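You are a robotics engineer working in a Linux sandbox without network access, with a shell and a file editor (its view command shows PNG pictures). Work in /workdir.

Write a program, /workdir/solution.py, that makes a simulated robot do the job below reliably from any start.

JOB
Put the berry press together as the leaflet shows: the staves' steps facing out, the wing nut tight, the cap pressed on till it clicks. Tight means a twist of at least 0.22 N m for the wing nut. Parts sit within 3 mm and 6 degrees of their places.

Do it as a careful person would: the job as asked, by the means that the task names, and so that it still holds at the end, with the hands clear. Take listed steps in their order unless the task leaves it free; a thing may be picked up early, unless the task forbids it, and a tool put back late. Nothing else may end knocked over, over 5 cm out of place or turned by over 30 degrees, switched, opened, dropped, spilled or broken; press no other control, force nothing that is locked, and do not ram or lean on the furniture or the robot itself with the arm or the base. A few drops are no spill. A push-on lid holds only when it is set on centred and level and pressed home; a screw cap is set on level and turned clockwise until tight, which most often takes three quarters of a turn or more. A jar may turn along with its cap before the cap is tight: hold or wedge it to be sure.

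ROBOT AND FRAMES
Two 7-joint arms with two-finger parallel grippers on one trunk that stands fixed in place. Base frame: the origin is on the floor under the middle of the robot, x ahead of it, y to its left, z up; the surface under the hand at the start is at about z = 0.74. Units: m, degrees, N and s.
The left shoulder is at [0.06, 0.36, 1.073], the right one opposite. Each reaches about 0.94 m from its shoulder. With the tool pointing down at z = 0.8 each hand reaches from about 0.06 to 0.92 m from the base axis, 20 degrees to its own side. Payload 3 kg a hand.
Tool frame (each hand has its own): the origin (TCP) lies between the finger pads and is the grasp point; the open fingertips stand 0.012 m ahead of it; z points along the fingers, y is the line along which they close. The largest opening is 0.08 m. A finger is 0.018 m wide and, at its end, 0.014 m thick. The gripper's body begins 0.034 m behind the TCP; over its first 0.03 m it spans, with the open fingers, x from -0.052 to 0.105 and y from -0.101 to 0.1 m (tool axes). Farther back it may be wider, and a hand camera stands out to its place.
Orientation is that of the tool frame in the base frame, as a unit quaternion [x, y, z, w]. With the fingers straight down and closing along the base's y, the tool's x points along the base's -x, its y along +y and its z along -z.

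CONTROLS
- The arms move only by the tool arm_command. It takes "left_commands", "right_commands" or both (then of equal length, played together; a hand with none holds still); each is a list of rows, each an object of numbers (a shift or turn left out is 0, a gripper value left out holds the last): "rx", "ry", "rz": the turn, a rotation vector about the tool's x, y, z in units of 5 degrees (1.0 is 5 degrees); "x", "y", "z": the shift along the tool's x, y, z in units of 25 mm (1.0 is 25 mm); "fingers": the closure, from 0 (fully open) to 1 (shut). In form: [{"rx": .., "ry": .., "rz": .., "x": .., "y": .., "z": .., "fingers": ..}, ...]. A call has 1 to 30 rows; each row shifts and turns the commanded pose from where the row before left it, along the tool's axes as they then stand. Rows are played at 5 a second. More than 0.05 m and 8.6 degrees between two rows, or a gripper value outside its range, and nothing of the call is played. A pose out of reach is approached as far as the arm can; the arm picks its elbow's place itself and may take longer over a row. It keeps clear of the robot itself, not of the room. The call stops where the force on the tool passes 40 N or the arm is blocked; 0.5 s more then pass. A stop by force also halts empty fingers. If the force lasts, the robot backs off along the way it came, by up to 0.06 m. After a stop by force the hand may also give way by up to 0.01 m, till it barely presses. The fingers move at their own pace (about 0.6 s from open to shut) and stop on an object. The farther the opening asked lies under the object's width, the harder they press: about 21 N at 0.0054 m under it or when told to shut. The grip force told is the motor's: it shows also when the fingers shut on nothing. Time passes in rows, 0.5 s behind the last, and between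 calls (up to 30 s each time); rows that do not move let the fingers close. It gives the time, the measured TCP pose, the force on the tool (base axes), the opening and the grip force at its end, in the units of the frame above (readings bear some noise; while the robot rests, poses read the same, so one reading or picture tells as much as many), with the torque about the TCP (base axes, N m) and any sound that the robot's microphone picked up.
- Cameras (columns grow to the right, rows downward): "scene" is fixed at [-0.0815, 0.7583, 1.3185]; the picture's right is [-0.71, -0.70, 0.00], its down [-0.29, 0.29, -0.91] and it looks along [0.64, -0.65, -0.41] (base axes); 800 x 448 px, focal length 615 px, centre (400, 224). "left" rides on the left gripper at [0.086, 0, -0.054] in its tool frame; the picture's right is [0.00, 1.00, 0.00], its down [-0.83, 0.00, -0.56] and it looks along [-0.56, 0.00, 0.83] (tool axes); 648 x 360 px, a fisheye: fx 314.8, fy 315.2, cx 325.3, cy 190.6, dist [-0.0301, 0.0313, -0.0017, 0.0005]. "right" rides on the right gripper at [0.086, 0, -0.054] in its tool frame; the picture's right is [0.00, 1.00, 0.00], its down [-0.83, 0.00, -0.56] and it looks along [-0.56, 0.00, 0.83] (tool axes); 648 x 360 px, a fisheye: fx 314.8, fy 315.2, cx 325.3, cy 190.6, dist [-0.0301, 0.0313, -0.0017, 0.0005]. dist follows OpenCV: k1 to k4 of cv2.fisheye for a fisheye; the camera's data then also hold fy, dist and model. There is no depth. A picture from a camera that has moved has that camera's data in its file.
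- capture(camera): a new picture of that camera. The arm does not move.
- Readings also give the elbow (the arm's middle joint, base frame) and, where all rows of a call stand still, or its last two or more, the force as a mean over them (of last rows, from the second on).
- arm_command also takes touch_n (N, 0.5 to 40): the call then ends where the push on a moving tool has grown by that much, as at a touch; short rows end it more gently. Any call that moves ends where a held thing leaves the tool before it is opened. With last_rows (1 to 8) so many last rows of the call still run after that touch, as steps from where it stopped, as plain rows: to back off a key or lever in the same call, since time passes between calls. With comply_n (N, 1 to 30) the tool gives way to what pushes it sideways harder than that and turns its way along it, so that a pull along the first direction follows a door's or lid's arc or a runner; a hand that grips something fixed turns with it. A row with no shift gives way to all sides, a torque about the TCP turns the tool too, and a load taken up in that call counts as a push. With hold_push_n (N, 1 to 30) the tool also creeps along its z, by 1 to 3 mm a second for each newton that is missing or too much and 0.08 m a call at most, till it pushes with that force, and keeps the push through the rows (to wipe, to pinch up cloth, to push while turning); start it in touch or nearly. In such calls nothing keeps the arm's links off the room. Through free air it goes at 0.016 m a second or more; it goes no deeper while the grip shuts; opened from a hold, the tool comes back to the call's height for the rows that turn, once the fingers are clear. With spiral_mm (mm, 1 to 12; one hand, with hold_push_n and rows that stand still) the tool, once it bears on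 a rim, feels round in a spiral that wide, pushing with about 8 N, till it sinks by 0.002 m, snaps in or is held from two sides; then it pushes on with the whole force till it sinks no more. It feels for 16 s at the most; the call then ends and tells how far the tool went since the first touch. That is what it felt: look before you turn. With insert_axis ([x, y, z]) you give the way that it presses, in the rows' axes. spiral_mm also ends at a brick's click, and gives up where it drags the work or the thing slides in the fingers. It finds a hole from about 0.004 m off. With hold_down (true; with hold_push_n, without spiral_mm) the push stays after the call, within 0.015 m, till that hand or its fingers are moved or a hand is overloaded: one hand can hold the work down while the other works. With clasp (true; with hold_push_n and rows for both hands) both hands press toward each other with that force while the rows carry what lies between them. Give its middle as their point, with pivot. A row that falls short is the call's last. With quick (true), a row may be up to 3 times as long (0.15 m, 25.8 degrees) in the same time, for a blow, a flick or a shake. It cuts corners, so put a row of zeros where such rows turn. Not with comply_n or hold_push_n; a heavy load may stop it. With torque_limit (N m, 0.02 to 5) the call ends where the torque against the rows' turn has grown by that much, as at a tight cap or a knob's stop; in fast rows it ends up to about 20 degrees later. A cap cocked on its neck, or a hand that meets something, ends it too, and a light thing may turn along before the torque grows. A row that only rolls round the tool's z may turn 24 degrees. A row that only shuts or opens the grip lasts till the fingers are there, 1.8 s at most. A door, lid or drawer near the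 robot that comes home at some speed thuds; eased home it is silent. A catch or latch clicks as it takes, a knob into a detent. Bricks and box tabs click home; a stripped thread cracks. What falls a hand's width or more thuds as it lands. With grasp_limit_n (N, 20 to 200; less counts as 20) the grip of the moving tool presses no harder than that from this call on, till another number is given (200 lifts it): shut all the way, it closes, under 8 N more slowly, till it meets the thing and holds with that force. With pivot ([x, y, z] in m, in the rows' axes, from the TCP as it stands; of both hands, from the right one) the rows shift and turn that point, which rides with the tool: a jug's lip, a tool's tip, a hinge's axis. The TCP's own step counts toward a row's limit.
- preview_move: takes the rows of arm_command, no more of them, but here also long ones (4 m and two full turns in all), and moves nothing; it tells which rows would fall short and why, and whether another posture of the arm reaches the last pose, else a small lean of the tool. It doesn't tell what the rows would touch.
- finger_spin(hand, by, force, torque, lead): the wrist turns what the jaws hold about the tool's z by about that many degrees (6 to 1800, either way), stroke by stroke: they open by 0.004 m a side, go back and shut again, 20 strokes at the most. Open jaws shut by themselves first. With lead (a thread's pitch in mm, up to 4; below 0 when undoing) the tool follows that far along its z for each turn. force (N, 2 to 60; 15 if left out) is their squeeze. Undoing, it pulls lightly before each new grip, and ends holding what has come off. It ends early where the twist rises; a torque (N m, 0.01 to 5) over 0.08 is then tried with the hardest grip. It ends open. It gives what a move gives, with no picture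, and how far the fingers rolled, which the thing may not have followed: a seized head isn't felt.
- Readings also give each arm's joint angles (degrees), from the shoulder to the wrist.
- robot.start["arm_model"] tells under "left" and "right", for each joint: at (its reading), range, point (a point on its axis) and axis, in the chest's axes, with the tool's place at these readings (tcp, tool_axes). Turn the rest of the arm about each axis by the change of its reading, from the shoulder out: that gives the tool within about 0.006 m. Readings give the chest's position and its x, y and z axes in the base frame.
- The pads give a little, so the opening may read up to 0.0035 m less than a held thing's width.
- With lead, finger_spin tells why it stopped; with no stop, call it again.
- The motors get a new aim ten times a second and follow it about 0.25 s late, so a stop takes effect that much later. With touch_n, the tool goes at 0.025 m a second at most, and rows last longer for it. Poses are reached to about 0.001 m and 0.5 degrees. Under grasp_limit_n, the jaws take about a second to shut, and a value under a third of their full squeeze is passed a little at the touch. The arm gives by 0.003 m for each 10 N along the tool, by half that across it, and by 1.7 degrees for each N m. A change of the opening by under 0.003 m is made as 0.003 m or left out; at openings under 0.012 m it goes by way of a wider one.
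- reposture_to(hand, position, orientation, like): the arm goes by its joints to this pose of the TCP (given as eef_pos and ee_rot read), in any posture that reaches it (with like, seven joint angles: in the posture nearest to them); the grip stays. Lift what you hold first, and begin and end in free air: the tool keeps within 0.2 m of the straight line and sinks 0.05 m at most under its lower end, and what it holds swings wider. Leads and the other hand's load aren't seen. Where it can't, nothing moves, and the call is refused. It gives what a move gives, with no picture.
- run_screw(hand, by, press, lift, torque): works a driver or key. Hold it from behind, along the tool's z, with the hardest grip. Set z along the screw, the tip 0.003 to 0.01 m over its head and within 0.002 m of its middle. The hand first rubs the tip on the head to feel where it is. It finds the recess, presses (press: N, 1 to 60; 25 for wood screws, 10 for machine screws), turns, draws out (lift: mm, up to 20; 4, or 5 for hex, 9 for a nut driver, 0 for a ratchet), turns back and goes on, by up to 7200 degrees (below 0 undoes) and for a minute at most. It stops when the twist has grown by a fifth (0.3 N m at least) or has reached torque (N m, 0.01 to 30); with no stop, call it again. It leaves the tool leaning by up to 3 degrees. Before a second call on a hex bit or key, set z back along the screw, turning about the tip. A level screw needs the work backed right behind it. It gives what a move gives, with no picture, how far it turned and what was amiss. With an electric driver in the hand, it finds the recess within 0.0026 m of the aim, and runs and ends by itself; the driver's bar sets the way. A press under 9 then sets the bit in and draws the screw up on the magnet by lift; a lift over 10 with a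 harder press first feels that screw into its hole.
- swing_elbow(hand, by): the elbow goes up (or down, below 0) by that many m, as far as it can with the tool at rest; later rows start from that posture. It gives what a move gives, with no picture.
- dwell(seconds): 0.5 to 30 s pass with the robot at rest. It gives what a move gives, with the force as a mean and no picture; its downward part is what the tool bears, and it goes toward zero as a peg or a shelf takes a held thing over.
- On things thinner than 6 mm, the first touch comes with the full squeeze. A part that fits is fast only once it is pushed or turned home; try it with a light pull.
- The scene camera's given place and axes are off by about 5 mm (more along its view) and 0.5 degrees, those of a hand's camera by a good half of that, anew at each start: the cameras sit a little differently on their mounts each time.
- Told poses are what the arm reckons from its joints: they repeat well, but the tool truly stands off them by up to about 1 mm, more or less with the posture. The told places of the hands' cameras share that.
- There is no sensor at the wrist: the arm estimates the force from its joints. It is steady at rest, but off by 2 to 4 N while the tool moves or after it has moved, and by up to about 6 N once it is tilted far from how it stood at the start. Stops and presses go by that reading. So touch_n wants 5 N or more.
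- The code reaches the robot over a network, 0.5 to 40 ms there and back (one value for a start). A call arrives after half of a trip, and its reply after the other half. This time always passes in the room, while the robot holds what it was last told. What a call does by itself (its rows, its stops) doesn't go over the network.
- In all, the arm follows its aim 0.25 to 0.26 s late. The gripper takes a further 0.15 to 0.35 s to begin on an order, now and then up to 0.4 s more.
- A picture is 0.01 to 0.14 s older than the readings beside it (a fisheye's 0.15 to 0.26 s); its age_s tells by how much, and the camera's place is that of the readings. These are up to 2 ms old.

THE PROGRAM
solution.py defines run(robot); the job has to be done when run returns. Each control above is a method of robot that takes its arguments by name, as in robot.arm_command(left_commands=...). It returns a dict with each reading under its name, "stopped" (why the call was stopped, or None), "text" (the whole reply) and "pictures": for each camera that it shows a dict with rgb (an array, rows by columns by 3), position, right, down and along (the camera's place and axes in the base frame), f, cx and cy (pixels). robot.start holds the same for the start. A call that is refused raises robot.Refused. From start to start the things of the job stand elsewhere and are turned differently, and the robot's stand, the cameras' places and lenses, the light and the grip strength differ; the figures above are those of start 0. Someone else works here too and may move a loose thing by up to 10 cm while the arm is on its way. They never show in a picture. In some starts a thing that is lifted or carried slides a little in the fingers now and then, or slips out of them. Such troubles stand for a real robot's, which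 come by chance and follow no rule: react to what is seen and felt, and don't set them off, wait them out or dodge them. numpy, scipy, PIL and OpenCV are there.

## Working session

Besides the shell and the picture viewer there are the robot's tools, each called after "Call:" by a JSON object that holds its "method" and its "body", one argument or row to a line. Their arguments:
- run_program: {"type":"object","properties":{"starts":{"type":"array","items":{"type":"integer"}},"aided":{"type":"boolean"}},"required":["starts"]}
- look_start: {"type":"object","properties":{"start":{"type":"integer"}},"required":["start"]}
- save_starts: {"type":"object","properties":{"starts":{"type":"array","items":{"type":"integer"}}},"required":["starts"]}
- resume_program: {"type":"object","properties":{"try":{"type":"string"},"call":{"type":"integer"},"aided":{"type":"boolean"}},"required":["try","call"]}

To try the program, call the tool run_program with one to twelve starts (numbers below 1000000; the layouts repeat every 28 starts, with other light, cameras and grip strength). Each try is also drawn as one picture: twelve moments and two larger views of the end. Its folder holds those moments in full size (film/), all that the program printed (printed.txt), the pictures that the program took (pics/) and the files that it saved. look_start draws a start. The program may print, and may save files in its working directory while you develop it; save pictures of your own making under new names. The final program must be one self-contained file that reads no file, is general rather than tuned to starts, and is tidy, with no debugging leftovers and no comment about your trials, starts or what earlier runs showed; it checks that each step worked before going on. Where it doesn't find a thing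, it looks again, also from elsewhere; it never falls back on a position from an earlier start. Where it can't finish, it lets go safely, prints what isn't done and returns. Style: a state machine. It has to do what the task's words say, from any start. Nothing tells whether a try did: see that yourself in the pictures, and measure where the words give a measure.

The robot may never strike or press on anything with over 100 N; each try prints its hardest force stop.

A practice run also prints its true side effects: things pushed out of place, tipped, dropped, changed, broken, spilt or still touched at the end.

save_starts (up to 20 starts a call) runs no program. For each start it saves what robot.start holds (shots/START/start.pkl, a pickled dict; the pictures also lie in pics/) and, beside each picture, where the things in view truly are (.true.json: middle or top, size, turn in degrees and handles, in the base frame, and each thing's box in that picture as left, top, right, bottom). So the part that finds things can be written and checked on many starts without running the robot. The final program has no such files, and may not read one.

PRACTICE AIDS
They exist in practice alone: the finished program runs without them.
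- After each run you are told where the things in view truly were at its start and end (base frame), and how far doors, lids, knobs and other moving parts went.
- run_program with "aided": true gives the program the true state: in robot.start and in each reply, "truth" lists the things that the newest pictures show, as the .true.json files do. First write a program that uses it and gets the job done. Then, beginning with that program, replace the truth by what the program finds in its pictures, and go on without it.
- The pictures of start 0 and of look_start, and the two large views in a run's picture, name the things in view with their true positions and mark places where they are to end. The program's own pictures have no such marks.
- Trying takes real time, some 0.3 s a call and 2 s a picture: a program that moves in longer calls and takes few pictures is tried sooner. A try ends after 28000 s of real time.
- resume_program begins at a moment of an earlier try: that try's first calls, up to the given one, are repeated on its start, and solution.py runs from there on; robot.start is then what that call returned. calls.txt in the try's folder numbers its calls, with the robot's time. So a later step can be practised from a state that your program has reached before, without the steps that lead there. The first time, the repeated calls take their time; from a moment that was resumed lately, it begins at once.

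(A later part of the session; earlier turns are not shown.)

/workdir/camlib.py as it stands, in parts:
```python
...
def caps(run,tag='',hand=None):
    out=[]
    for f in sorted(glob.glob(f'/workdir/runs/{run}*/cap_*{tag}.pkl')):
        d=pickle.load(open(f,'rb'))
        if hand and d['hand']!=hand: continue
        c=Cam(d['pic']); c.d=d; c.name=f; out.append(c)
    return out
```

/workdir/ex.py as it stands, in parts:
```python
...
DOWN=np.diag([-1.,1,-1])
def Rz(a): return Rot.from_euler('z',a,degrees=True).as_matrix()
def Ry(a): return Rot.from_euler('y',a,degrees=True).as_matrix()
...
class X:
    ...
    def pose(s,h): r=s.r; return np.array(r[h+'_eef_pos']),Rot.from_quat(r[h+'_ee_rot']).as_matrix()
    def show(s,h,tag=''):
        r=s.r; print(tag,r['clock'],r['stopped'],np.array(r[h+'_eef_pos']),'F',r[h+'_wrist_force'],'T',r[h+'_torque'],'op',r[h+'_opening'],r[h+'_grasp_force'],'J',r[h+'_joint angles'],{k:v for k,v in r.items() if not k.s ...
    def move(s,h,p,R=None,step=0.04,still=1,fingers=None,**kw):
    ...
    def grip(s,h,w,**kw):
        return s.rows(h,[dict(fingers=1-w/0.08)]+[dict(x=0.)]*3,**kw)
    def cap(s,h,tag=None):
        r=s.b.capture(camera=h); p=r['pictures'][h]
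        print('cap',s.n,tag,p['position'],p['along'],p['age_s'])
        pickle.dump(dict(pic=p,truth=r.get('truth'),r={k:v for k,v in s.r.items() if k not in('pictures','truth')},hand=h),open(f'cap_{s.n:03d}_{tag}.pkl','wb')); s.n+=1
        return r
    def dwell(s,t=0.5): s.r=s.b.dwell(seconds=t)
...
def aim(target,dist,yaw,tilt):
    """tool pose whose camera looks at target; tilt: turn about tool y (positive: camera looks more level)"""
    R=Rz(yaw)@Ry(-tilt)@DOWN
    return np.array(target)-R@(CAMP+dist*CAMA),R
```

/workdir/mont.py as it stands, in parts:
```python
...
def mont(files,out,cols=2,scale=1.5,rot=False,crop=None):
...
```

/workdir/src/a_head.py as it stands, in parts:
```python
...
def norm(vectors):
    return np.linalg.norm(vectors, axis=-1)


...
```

View /workdir/pics/b.png

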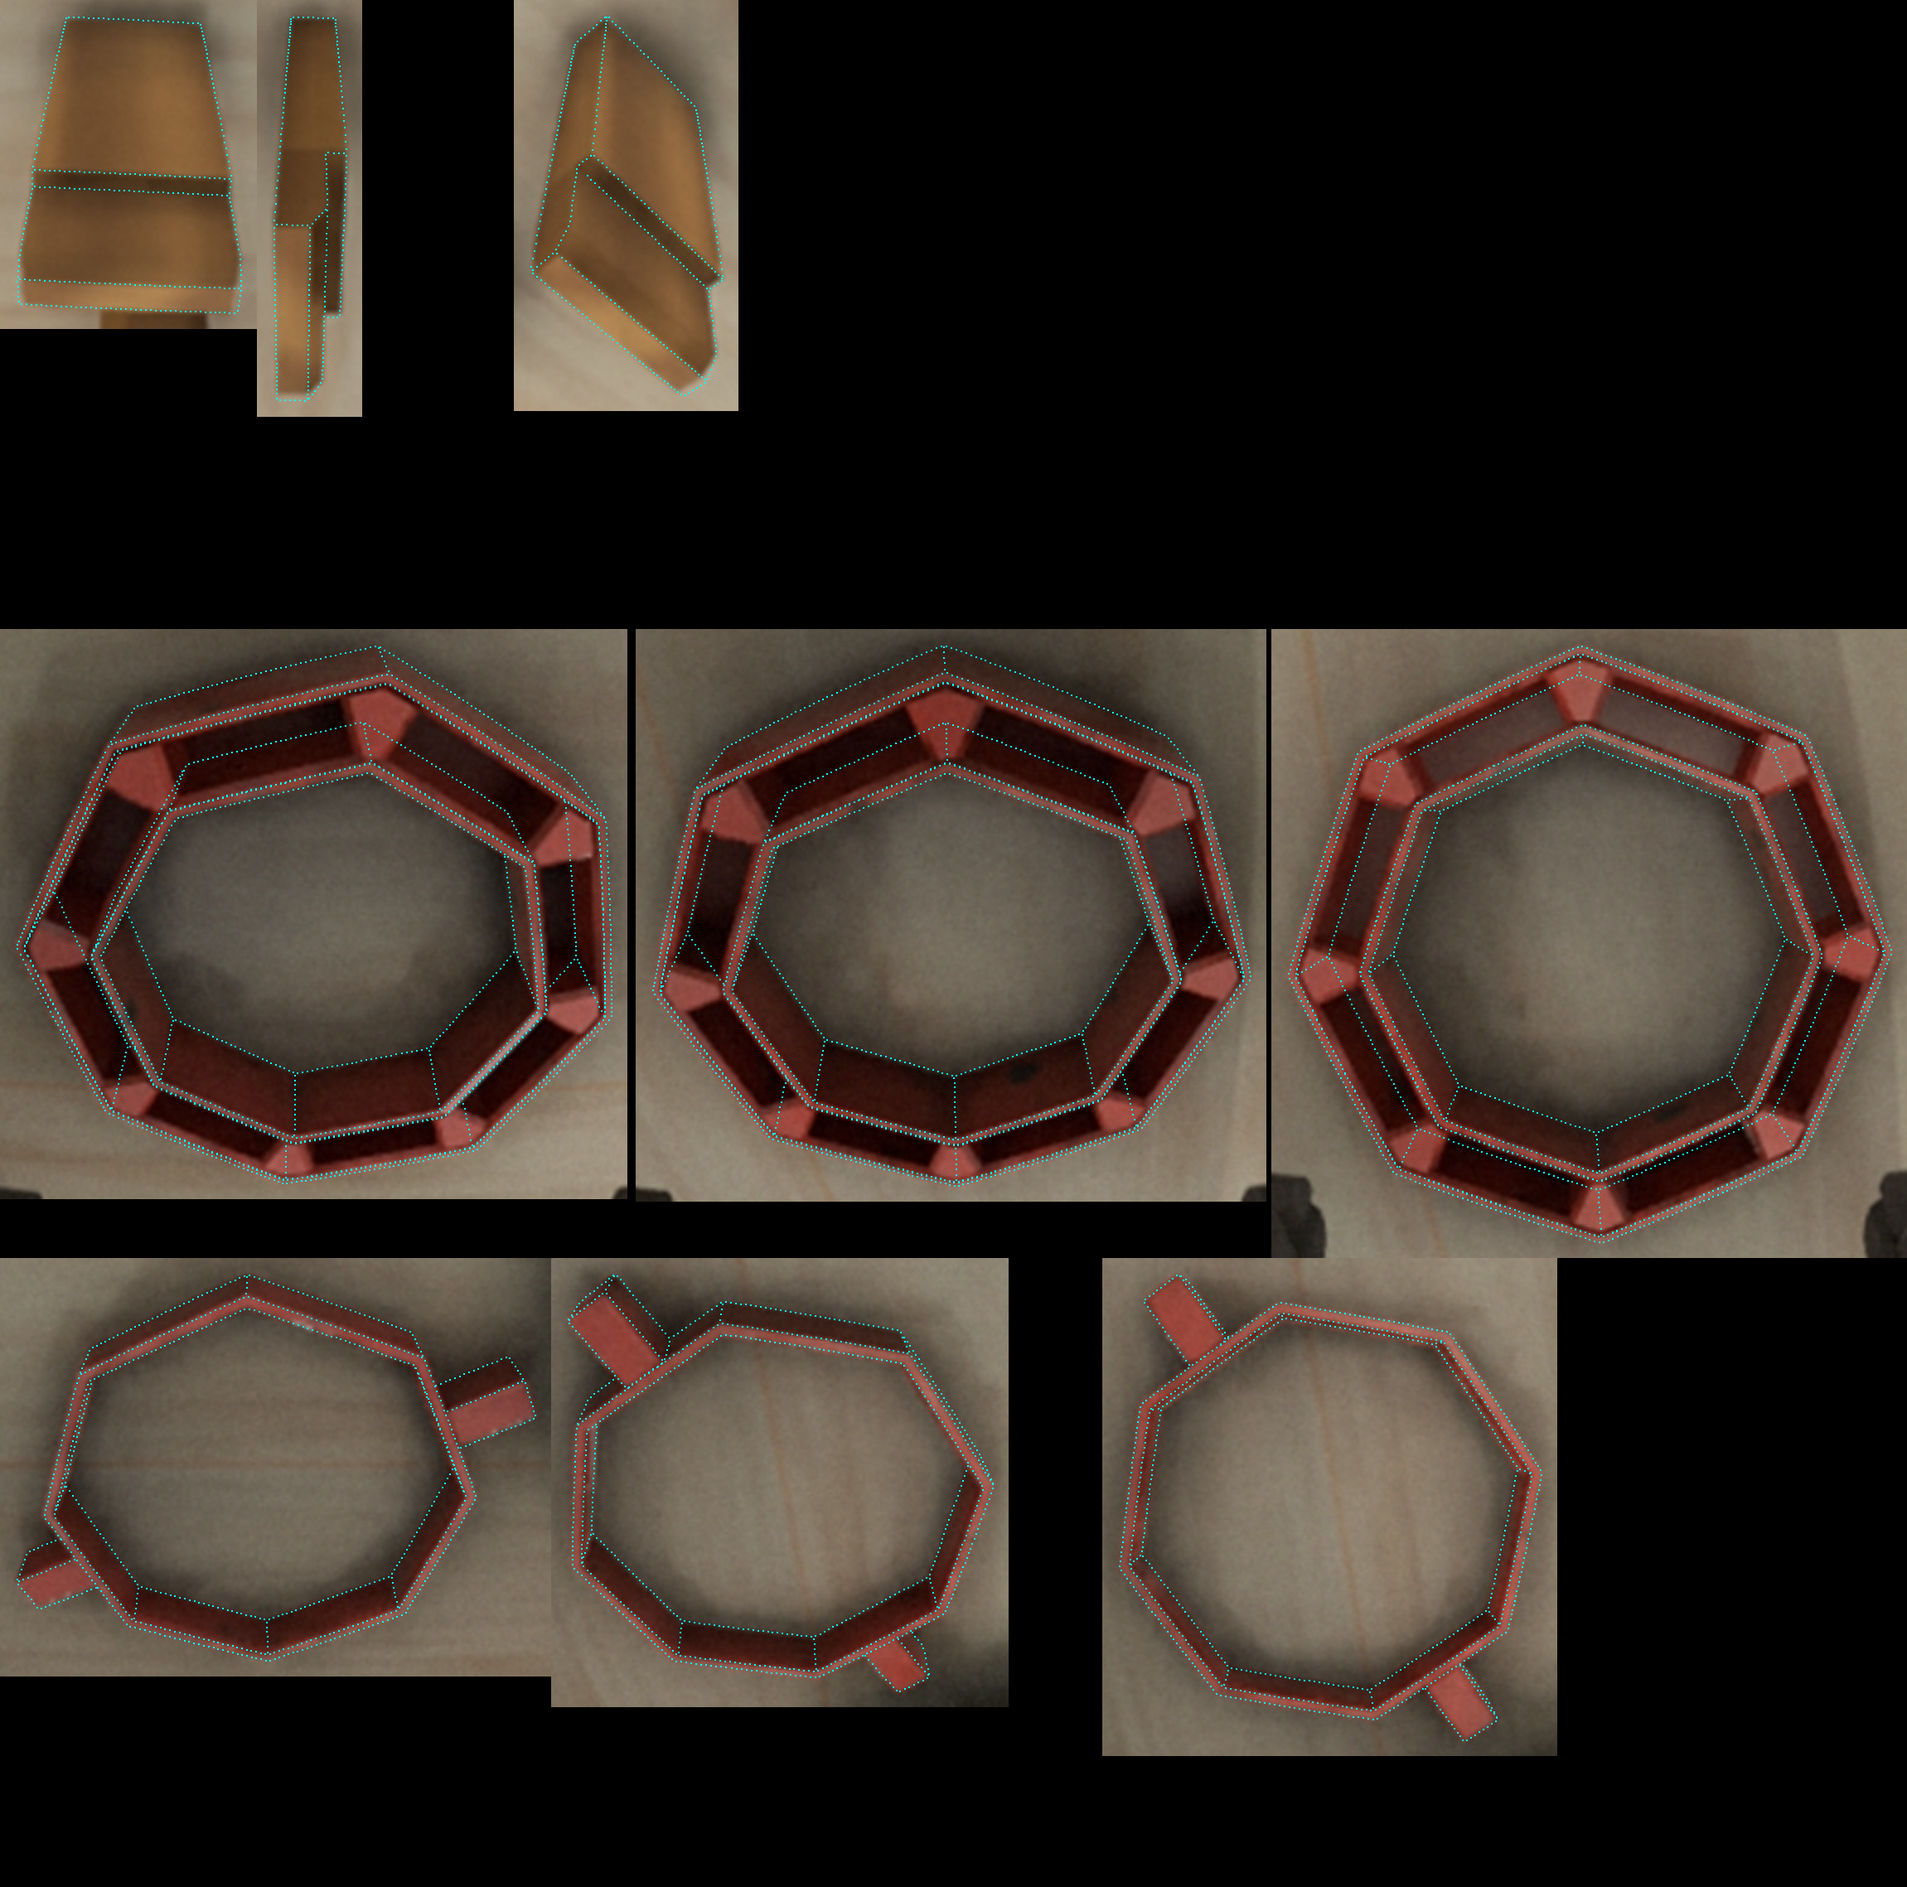

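View /workdir/pics/c.png

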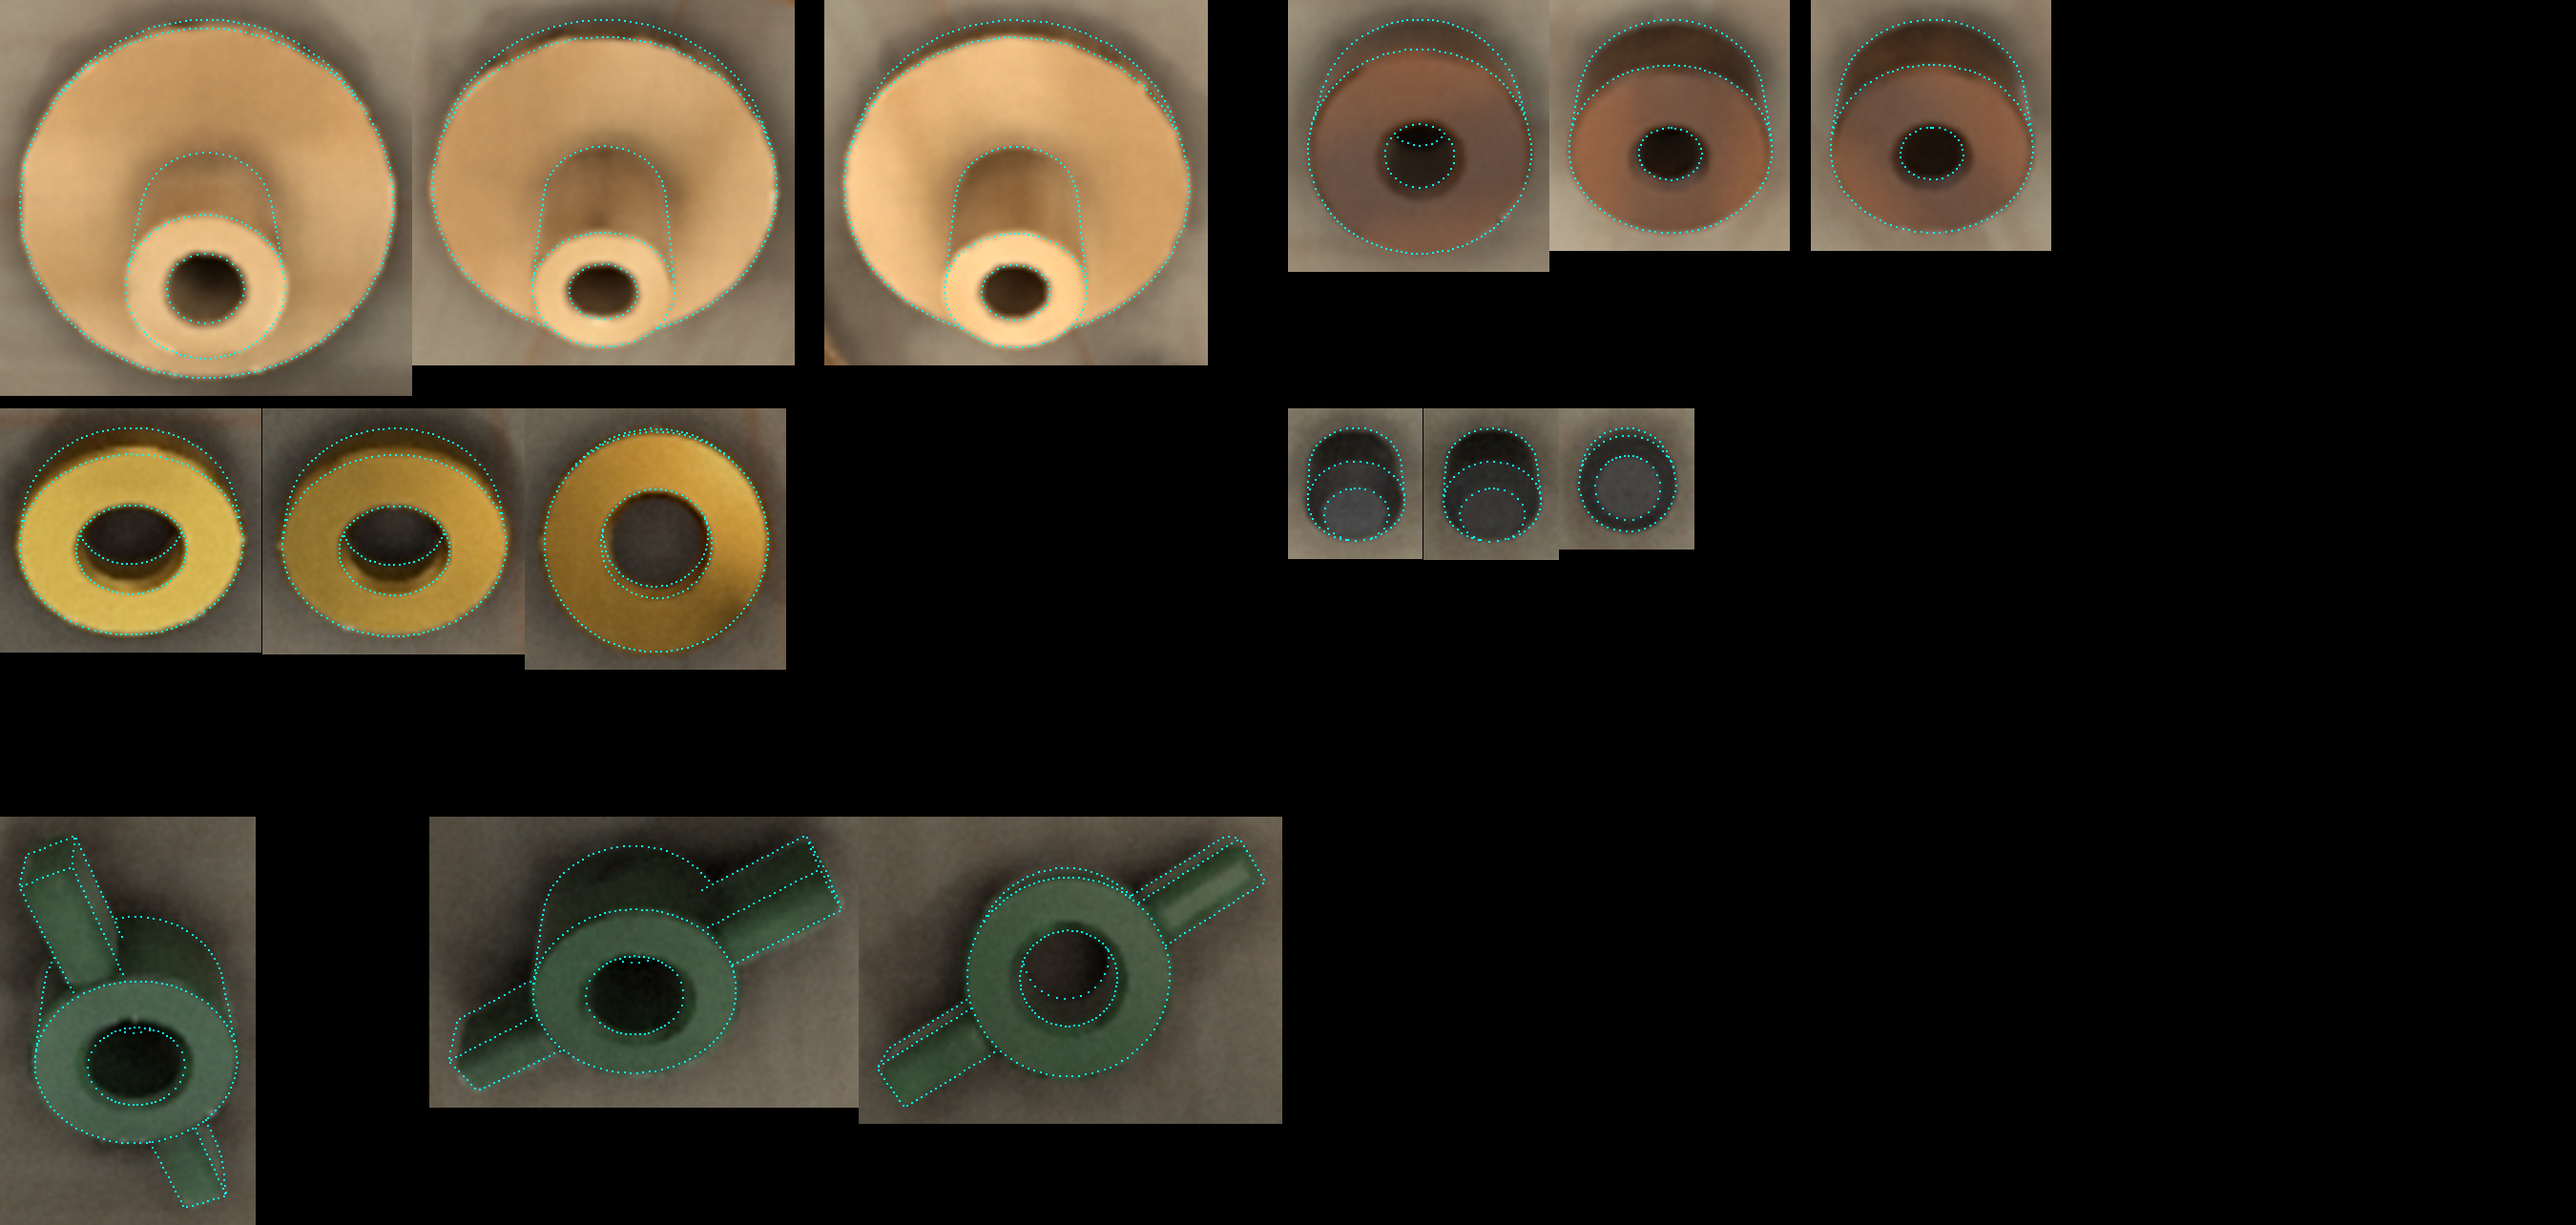

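```bash
cd /workdir; cat > solution.py <<'E'
import sys; sys.path.insert(0,'/workdir')
from ex import *
def run(robot):
    x=X(robot)
    x.move('right',[0.5,-0.35,1.15],DOWN)
    x.move('left',[0.55,0.1,1.05],DOWN)
    p,R=aim([0.55,0.1,1.11],0.36,90,56); print(p); x.move('right',p,R,still=2); x.cap('right','hand')
    x.move('left',[0.55,0.1,1.05],Rz(-90)@DOWN,still=2); x.cap('right','hand')
    x.move('left',[0.55,0.1,1.05],Rz(-180)@DOWN,still=2); x.cap('right','hand')
    x.move('left',[0.55,0.1,1.05],Rz(-90)@DOWN,still=2)
    x.move('left',[0.55,0.1,1.05],Rz(0)@DOWN,still=2,fingers=0.6); x.cap('right','hand'); x.cap('left','fing')
    x.move('left',[0.55,0.1,1.05],Rz(90)@DOWN,still=2); x.cap('right','hand')
    x.move('left',[0.55,0.1,1.05],Rz(0)@DOWN,still=2,fingers=1); x.cap('left','fing')
    x.grip('left',0.08); x.cap('left','fing')
    x.move('right',[0.5,-0.35,1.15],DOWN)
    S=np.array([0.6807,0.0497,0.922])
    x.move('left',[0.68,0.05,1.0],DOWN)
    for ox,oy in [(0,0),(0,0.08),(-0.02,0),(-0.028,0),(-0.035,0),(-0.042,0),(-0.053,0),(0.02,0),(0.028,0),(0.035,0),(0.042,0),(0.053,0),(0.07,0),(0.086,0),(0.028,0.055),(0.035,0.055),(0.042,0.055),(0.086,0.055),(0.086,0.035),(-0.028,0.055),(-0.035,0.055),(-0.042,0.055)]:
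        p=S-DOWN@[ox,oy,0]
        x.move('left',[p[0],p[1],0.945],DOWN,still=0)
        x.move('left',[p[0],p[1],0.895],DOWN,still=0)
        q=x.pose('left')[0]
        r=x.move('left',[p[0],p[1],0.84],DOWN,step=0.003,touch_n=6,still=0)
        e=x.pose('left')[0]
        print('PROBE',ox,oy,'actual',(DOWN.T@(S-e)*1000).round(1),r['stopped'])
        x.move('left',[e[0],e[1],0.945],DOWN,still=0)
E
```

```text
(no output)
```

Call:
{"method": "run_program", "body": {
  "starts": [0]
}}

```text
start 0: the program ran to its end; ended at 168 s after 108 calls; force stops 0; side effects: none; picture: runs/006_start0/film.png
truly, at the start (base frame, m): socket ring middle [0.56, -0.305, 0.752], turned -166.0 degrees; oak stave middle [0.667, 0.504, 0.787], turned -9.0 degrees; oak stave middle [0.522, 0.37, 0.787], turned 137.0 degrees; oak stave middle [0.607, 0.316, 0.787], turned -87.0 degrees; oak stave middle [0.44, 0.362, 0.787], turned 178.0 degrees; oak stave middle [0.762, 0.141, 0.787], turned 115.0 degrees; oak stave middle [0.82, 0.226, 0.787], turned -51.0 degrees; oak stave middle [0.558, 0.087, 0.787], turned -135.0 degrees; oak stave middle [0.833, 0.298, 0.787], turned 135.0 degrees; top hoop middle [0.756, -0.132, 0.749], turned -64.0 degrees; pressing plate middle [0.616, 0.23, 0.766], turned -90.0 degrees; spacer block middle [0.483, 0.221, 0.752], turned -73.0 degrees; spacer block middle [0.621, 0.408, 0.752], turned 150.0 degrees; thrust washer middle [0.772, -0.328, 0.744], turned -21.0 degrees; wing nut middle [0.826, -0.42, 0.75], turned -157.0 degrees; spindle cap middle [0.53, -0.018, 0.749], turned -145.0 degrees
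truly, at the end (base frame, m): socket ring middle [0.56, -0.305, 0.752], turned -166.0 degrees; oak stave middle [0.667, 0.504, 0.787], turned -9.0 degrees; oak stave middle [0.522, 0.37, 0.787], turned 137.0 degrees; oak stave middle [0.607, 0.316, 0.787], turned -87.0 degrees; oak stave middle [0.44, 0.362, 0.787], turned 178.0 degrees; oak stave middle [0.762, 0.141, 0.787], turned 115.0 degrees; oak stave middle [0.82, 0.226, 0.787], turned -51.0 degrees; oak stave middle [0.558, 0.087, 0.787], turned -135.0 degrees; oak stave middle [0.833, 0.298, 0.787], turned 135.0 degrees; top hoop middle [0.756, -0.132, 0.749], turned -64.0 degrees; pressing plate middle [0.616, 0.23, 0.766], turned -90.0 degrees; spacer block middle [0.483, 0.221, 0.752], turned -73.0 degrees; spacer block middle [0.621, 0.408, 0.752], turned 150.0 degrees; thrust washer middle [0.772, -0.328, 0.744], turned -21.0 degrees; wing nut middle [0.826, -0.42, 0.75], turned -157.0 degrees; spindle cap middle [0.53, -0.018, 0.749], turned -145.0 degrees
1 J [22.5, 55.9, 7.0, 51.0, -6.1, 73.5, 28.0] {}
move err [-0.0003  0.0004  0.0005] [ 0.11 -0.34 -0.11] 148.1 None [ 0.6524 -0.0049  0.9455] F [2.5, -1.2, 0.5] T [0.26, 0.19, 0.01] op 0.08 0.0 J [21.8, 33.3, 12.1, 90.6, -8.1, 56.5, 36.4] {}
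move err [-0.0001 -0.0002  0.0003] [0.23 0.34 0.  ] 149.0 None [ 0.6526 -0.0055  0.8953] F [0.9, -0.5, 0.9] T [0.23, 0.18, 0.06] op 0.08 0.0 J [22.0, 37.7, 11.5, 91.0, -8.5, 52.3, 36.4] {}
move err [-0.0004 -0.0003 -0.0002] [-0.23  0.    0.  ] 153.3 None [ 0.6523 -0.0056  0.8398] F [0.7, -1.1, 1.5] T [0.22, 0.1, 0.0] op 0.08 0.1 J [23.0, 42.8, 10.3, 91.2, -9.8, 47.1, 37.3] {}
PROBE -0.028 0.055 actual [-28.4  55.3 -82.2] None
move err [ 0.0003  0.0001 -0.0001] [-0.23  0.11  0.  ] 154.4 None [ 0.6526 -0.0055  0.9449] F [1.3, -1.0, 0.8] T [0.16, 0.12, -0.07] op 0.08 0.0 J [22.3, 33.7, 11.5, 89.9, -7.7, 57.4, 36.1] {}
move err [-0.0003 -0.0001  0.0009] [ 0.23 -0.34  0.  ] 155.1 None [ 0.6454 -0.0054  0.9459] F [3.0, -1.5, 0.3] T [0.24, 0.41, 0.02] op 0.08 0.1 J [22.2, 32.2, 11.7, 92.3, -7.5, 55.8, 36.4] {}
move err [ 0.0005 -0.0003 -0.0005] [0.34 0.34 0.  ] 156.0 None [ 0.6462 -0.0056  0.8945] F [2.1, -1.2, 2.5] T [0.18, 0.1, -0.11] op 0.08 0.1 J [22.5, 36.8, 11.2, 92.7, -8.0, 51.4, 36.5] {}
move err [ 0.0002 -0.0004 -0.0006] [-0.11  0.    0.  ] 160.3 None [ 0.6459 -0.0057  0.8394] F [0.9, -1.2, 1.7] T [0.34, 0.02, 0.02] op 0.08 0.0 J [23.5, 41.8, 10.0, 92.9, -9.4, 46.2, 37.4] {}
PROBE -0.035 0.055 actual [-34.8  55.4 -82.6] None
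move err [-0.0004  0.0005 -0.0002] [-0.23  0.    0.  ] 161.4 None [ 0.6455 -0.0052  0.9448] F [0.7, -1.4, -0.4] T [0.31, 0.05, 0.12] op 0.08 0.1 J [22.7, 32.4, 11.2, 91.8, -7.3, 56.5, 36.3] {}
move err [ 0.0003 -0.0009 -0.0001] [-0.11 -0.11  0.  ] 162.1 None [ 0.639  -0.0062  0.9449] F [2.8, -1.3, 1.3] T [0.26, 0.27, 0.08] op 0.08 0.1 J [22.8, 31.6, 11.3, 93.3, -7.3, 55.9, 36.6] {}
move err [-0.0005 -0.0003  0.0006] [ 0.23 -0.23  0.  ] 163.0 None [ 0.6382 -0.0056  0.8956] F [2.0, -0.4, 1.8] T [0.21, 0.24, -0.05] op 0.08 0.1 J [23.1, 35.2, 10.7, 95.2, -8.0, 50.0, 37.0] {}
move err [-0.0004 -0.0001 -0.0005] [-0.23  0.23  0.  ] 167.3 None [ 0.6383 -0.0054  0.8395] F [1.1, -0.7, 1.6] T [0.28, -0.02, 0.06] op 0.08 0.1 J [23.9, 40.8, 9.7, 94.7, -9.0, 45.6, 37.6] {}
PROBE -0.042 0.055 actual [-42.4  55.1 -82.5] None
move err [0.0001 0.001  0.0004] [ 0.11 -0.11  0.  ] 168.4 None [ 0.6384 -0.0044  0.9454] F [0.8, -0.9, -0.6] T [0.45, 0.02, -0.02] op 0.08 0.1 J [22.9, 31.1, 11.0, 93.9, -6.9, 55.5, 36.3] {}
```

```bash
cd /workdir; grep -B1 PROBE runs/006_start0/printed.txt | cut -c1-220 | grep -v '^--' | awk 'NR%2==1{match($0,/F \[[^]]*\]/); f=substr($0,RSTART,RLENGTH)} NR%2==0{print $0, f}'; python3 -c "
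from camlib import *; from mont import *
C=caps('006','hand')+caps('006','fing')[:2]
mont([c.rgb[::-1,::-1] for c in C],'pics/a.png',3,1.6,crop=(125,0,525,360))
"
```

```text
PROBE 0 0 actual [  0.4  -0.5 -34.8] stopped in row 5 (left hand): the force on the tool changed by as much as was asked; the commanded pose now lies on the row's line, as far along as the tool got 
PROBE 0 0.08 actual [ -0.3  80.4 -34.4] stopped in row 5 (left hand): the force on the tool changed by as much as was asked; the commanded pose now lies on the row's line, as far along as the tool got 
PROBE -0.02 0 actual [-19.1  -0.7 -34.9] stopped in row 5 (left hand): the force on the tool changed by as much as was asked; the commanded pose now lies on the row's line, as far along as the tool got 
PROBE -0.028 0 actual [-28.1  -0.2 -45.4] stopped in row 9 (left hand): the force on the tool changed by as much as was asked; the commanded pose now lies on the row's line, as far along as the tool got 
PROBE -0.035 0 actual [-35.4   0.9 -45.7] stopped in row 9 (left hand): the force on the tool changed by as much as was asked; the commanded pose now lies on the row's line, as far along as the tool got 
PROBE -0.042 0 actual [-42.1  -0.1 -45.5] stopped in row 8 (left hand): the force on the tool changed by as much as was asked; the commanded pose now lies on the row's line, as far along as the tool got 
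PROBE -0.053 0 actual [-53.    0.5 -45.7] stopped in row 9 (left hand): the force on the tool changed by as much as was asked; the commanded pose now lies on the row's line, as far along as the tool got 
PROBE 0.02 0 actual [ 21.2   0.3 -37.7] stopped in row 7 (left hand): the force on the tool changed by as much as was asked; the commanded pose now lies on the row's line, as far along as the tool got 
PROBE 0.028 0 actual [ 27.7   0.7 -82.4] None F [1.1, -1.2, 2.0]
PROBE 0.035 0 actual [ 35.3   0.  -82.6] None F [-0.1, -1.7, 1.7]
PROBE 0.042 0 actual [ 41.4   0.4 -81.6] None F [1.8, -1.1, 2.4]
PROBE 0.053 0 actual [ 52.    0.1 -78.1] stopped in row 19 (left hand): the force on the tool changed by as much as was asked; the commanded pose now lies on the row's line, as far along as the tool got 
PROBE 0.07 0 actual [ 70.7  -0.5 -63.1] stopped in row 14 (left hand): the force on the tool changed by as much as was asked; the commanded pose now lies on the row's line, as far along as the tool got 
PROBE 0.086 0 actual [ 85.7  -0.8 -52.5] stopped in row 11 (left hand): the force on the tool changed by as much as was asked; the commanded pose now lies on the row's line, as far along as the tool got 
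PROBE 0.028 0.055 actual [ 28.6  55.3 -81.3] None F [1.7, -1.5, 2.4]
PROBE 0.035 0.055 actual [ 34.4  54.7 -81.8] None F [1.6, -0.1, 2.4]
PROBE 0.042 0.055 actual [ 42.3  54.4 -82.7] None F [1.0, -2.2, 2.8]
PROBE 0.086 0.055 actual [ 85.8  54.9 -82.6] None F [1.2, -0.5, 1.7]
PROBE 0.086 0.035 actual [ 85.9  34.3 -82.8] None F [1.4, -0.2, 2.4]
PROBE -0.028 0.055 actual [-28.4  55.3 -82.2] None F [0.7, -1.1, 1.5]
PROBE -0.035 0.055 actual [-34.8  55.4 -82.6] None F [0.9, -1.2, 1.7]
PROBE -0.042 0.055 actual [-42.4  55.1 -82.5] None F [1.1, -0.7, 1.6]
```

View /workdir/pics/a.png

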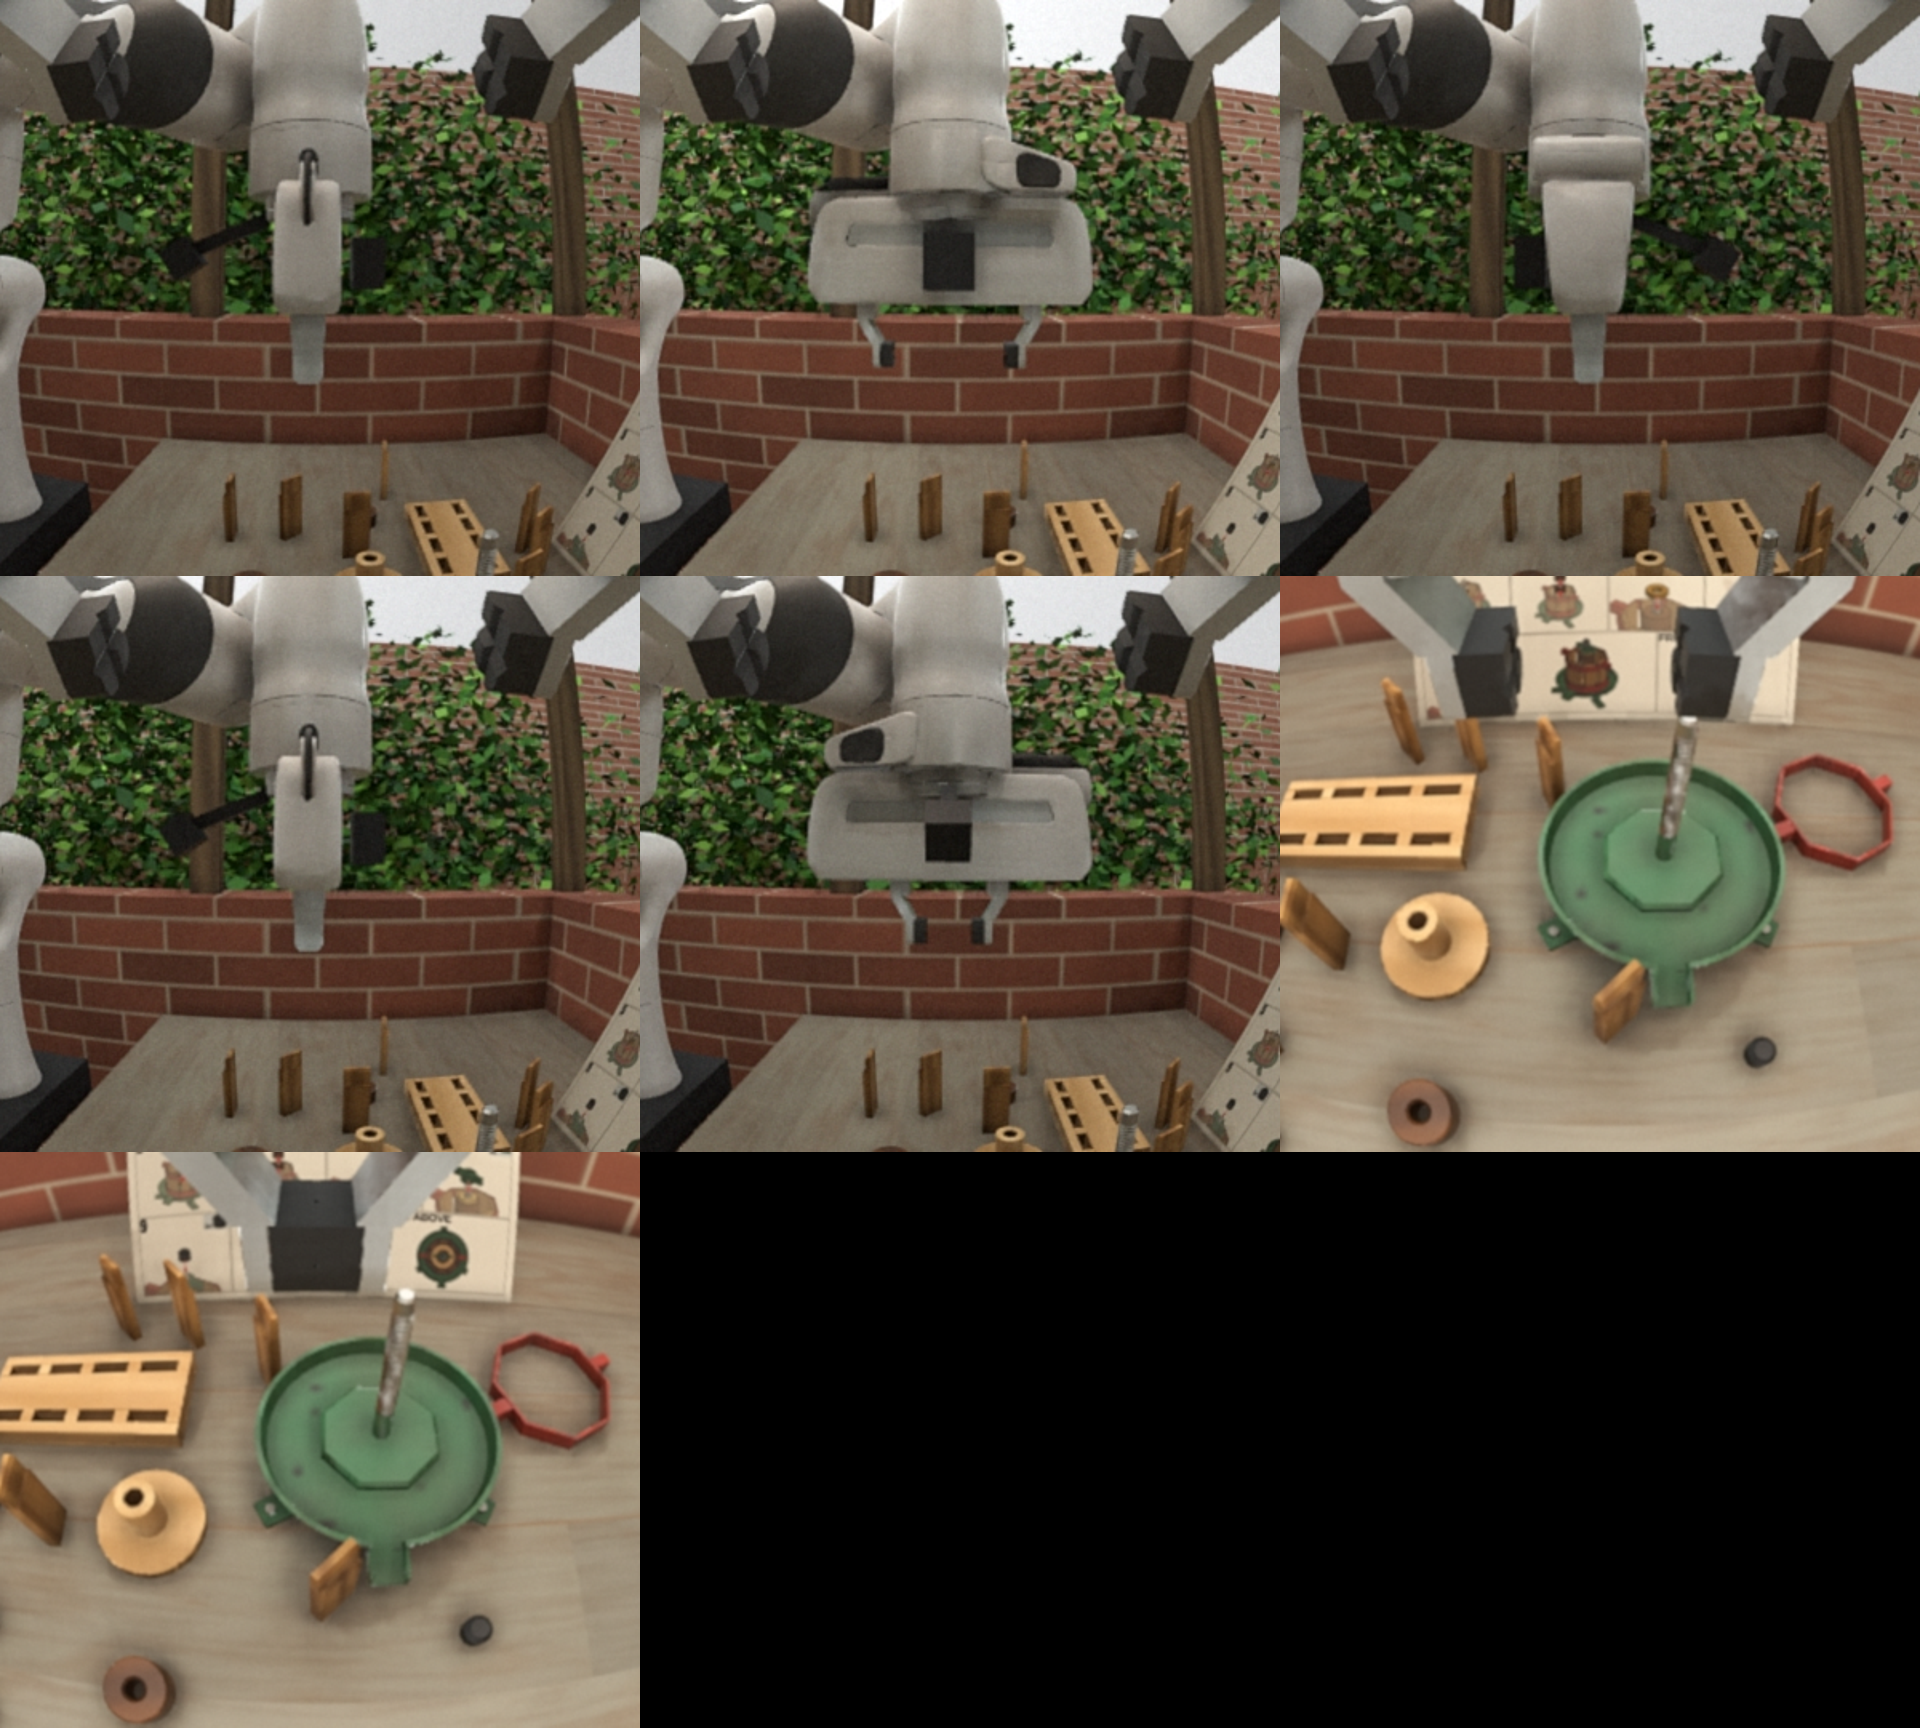

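```bash
cd /workdir; cat >> ex.py <<'E'
def RR(yaw,tilt=0): return Rz(yaw)@Ry(tilt)@DOWN
def dirv(a): return np.array([np.cos(np.radians(a)),np.sin(np.radians(a)),0])
class Y(X):
    def __init__(s,robot,yt=None):
        super().__init__(robot); s.c={h:s.pose(h)[0] for h in('left','right')}; s.yt=yt or {'left':np.zeros(2),'right':np.zeros(2)}
    def go(s,h,p=None,yaw=None,tilt=None,step=0.04,still=0,w=None,**kw):
        p0=s.c[h]; p=p0 if p is None else np.array(p,float); a0=np.array(s.yt[h],float); a=np.array([a0[0] if yaw is None else yaw,a0[1] if tilt is None else tilt],float)
        n=int(max(1,np.ceil(np.linalg.norm(p-p0)/step),np.ceil(np.linalg.norm(a-a0)/8)))
        rows=[]
        for i in range(n):
            Ra=RR(*(a0+(a-a0)*i/n)); Rb=RR(*(a0+(a-a0)*(i+1)/n)); d=Ra.T@(p-p0)/n/0.025; r=np.degrees(Rot.from_matrix(Ra.T@Rb).as_rotvec())/5
            rows.append(dict(x=d[0],y=d[1],z=d[2],rx=r[0],ry=r[1],rz=r[2]))
            if w is not None: rows[-1]['fingers']=1-w/0.08
        rows+=[dict(x=0)]*still
        while rows:
            s.r=s.b.arm_command(**{h+'_commands':[{k:float(v) for k,v in x.items()} for x in rows[:30]]},**kw); rows=rows[30:]
            if s.r['stopped']: break
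        p1,R1=s.pose(h); s.c[h]=p; s.yt[h]=a
        if s.r['stopped']:
            u=(p-p0)/(np.linalg.norm(p-p0)+1e-9); s.c[h]=p0+u*((p1-p0)@u)
        s.show(h,f'go err {((p1-p)*1000).round(1)} {np.degrees(Rot.from_matrix(RR(*a).T@R1).as_rotvec()).round(2)}')
        return s.r
    def z(s,h,z,**kw): return s.go(h,[s.c[h][0],s.c[h][1],z],**kw)
OFFS={'left':np.array([0.0007,-0.0004,0]),'right':np.array([0.0004,0.001,0])}
B=np.array([0.68,0.05,0.74])
E
cat > solution.py <<'E'
import sys; sys.path.insert(0,'/workdir')
from ex import *
def run(robot):
    x=Y(robot); h='right'; o=OFFS[h]
    x.go('left',[0.45,0.4,1.15])
    yaw=14.3+180
    g=np.array([0.56,-0.305,0.7605])+o+dirv(-75.7)*0.0555-dirv(14.3)*0.002
    x.go(h,g+[0,0,0.25],yaw,0,w=0.04); x.go(h,g+[0,0,0.06],yaw,40,still=3); x.cap(h,'ring0')
    x.go(h,g,step=0.01,still=2,touch_n=8); x.cap(h,'ring1'); x.grip(h,0); x.cap(h,'ring2')
    x.z(h,0.82,step=0.01,still=3); x.cap(h,'ring3'); x.cap('scene','ring3')
    x.z(h,0.98,step=0.02)
    t=B+o+dirv(-90)*0.0555-dirv(0)*0.002+[0,0,0.035+0.0205]
    x.go(h,[t[0]-0.012,t[1],0.98],180,step=0.02,still=3); x.cap(h,'ring4')
    x.z(h,t[2]+0.02,step=0.01,touch_n=8); x.go(h,t+[0,0,0.015],still=3); x.cap(h,'ring5'); x.cap('scene','ring5')
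    x.z(h,t[2]-0.004,step=0.002,touch_n=6); x.dwell(); x.show(h); x.cap(h,'ring6')
    x.grip(h,0.034); x.cap(h,'ring7')
    x.z(h,0.83,step=0.01); x.go(h,x.c[h]+[-0.015,0,0]); x.z(h,1.0); x.go(h,[0.5,-0.35,1.1],0,0)
    h='left'; o=OFFS[h]
    S=[(0.762,0.141,115,90),(0.558,0.087,225,180),(0.82,0.226,-51,0),(0.44,0.362,178,135),(0.522,0.37,137,225),(0.833,0.298,135,45),(0.607,0.316,273,270),(0.667,0.504,-9,-45)]
    for sx,sy,sa,pa in S:
        g=np.array([sx,sy,0.834])+o
        x.go(h,[g[0],g[1],1.0],sa-180,w=0.048); x.z(h,0.86,still=2); x.cap(h,'s0'); x.z(h,g[2],step=0.01,touch_n=8); x.grip(h,0); x.cap(h,'s1')
        x.z(h,0.90,step=0.02);x.z(h,1.03)
        t=B+o+dirv(pa)*0.0555
        x.go(h,[t[0],t[1],1.03],pa-180); x.z(h,0.775+0.024+0.094+0.006,still=3); x.cap(h,'s2')
        x.z(h,0.8835,step=0.002,touch_n=6); x.cap(h,'s3'); x.grip(h,0.046); x.cap(h,'s4'); x.z(h,1.0)
    x.go(h,[0.62,0.05,1.0],0,20,still=2); x.cap(h,'end'); x.cap('scene','end')
E
```

```text
(no output)
```

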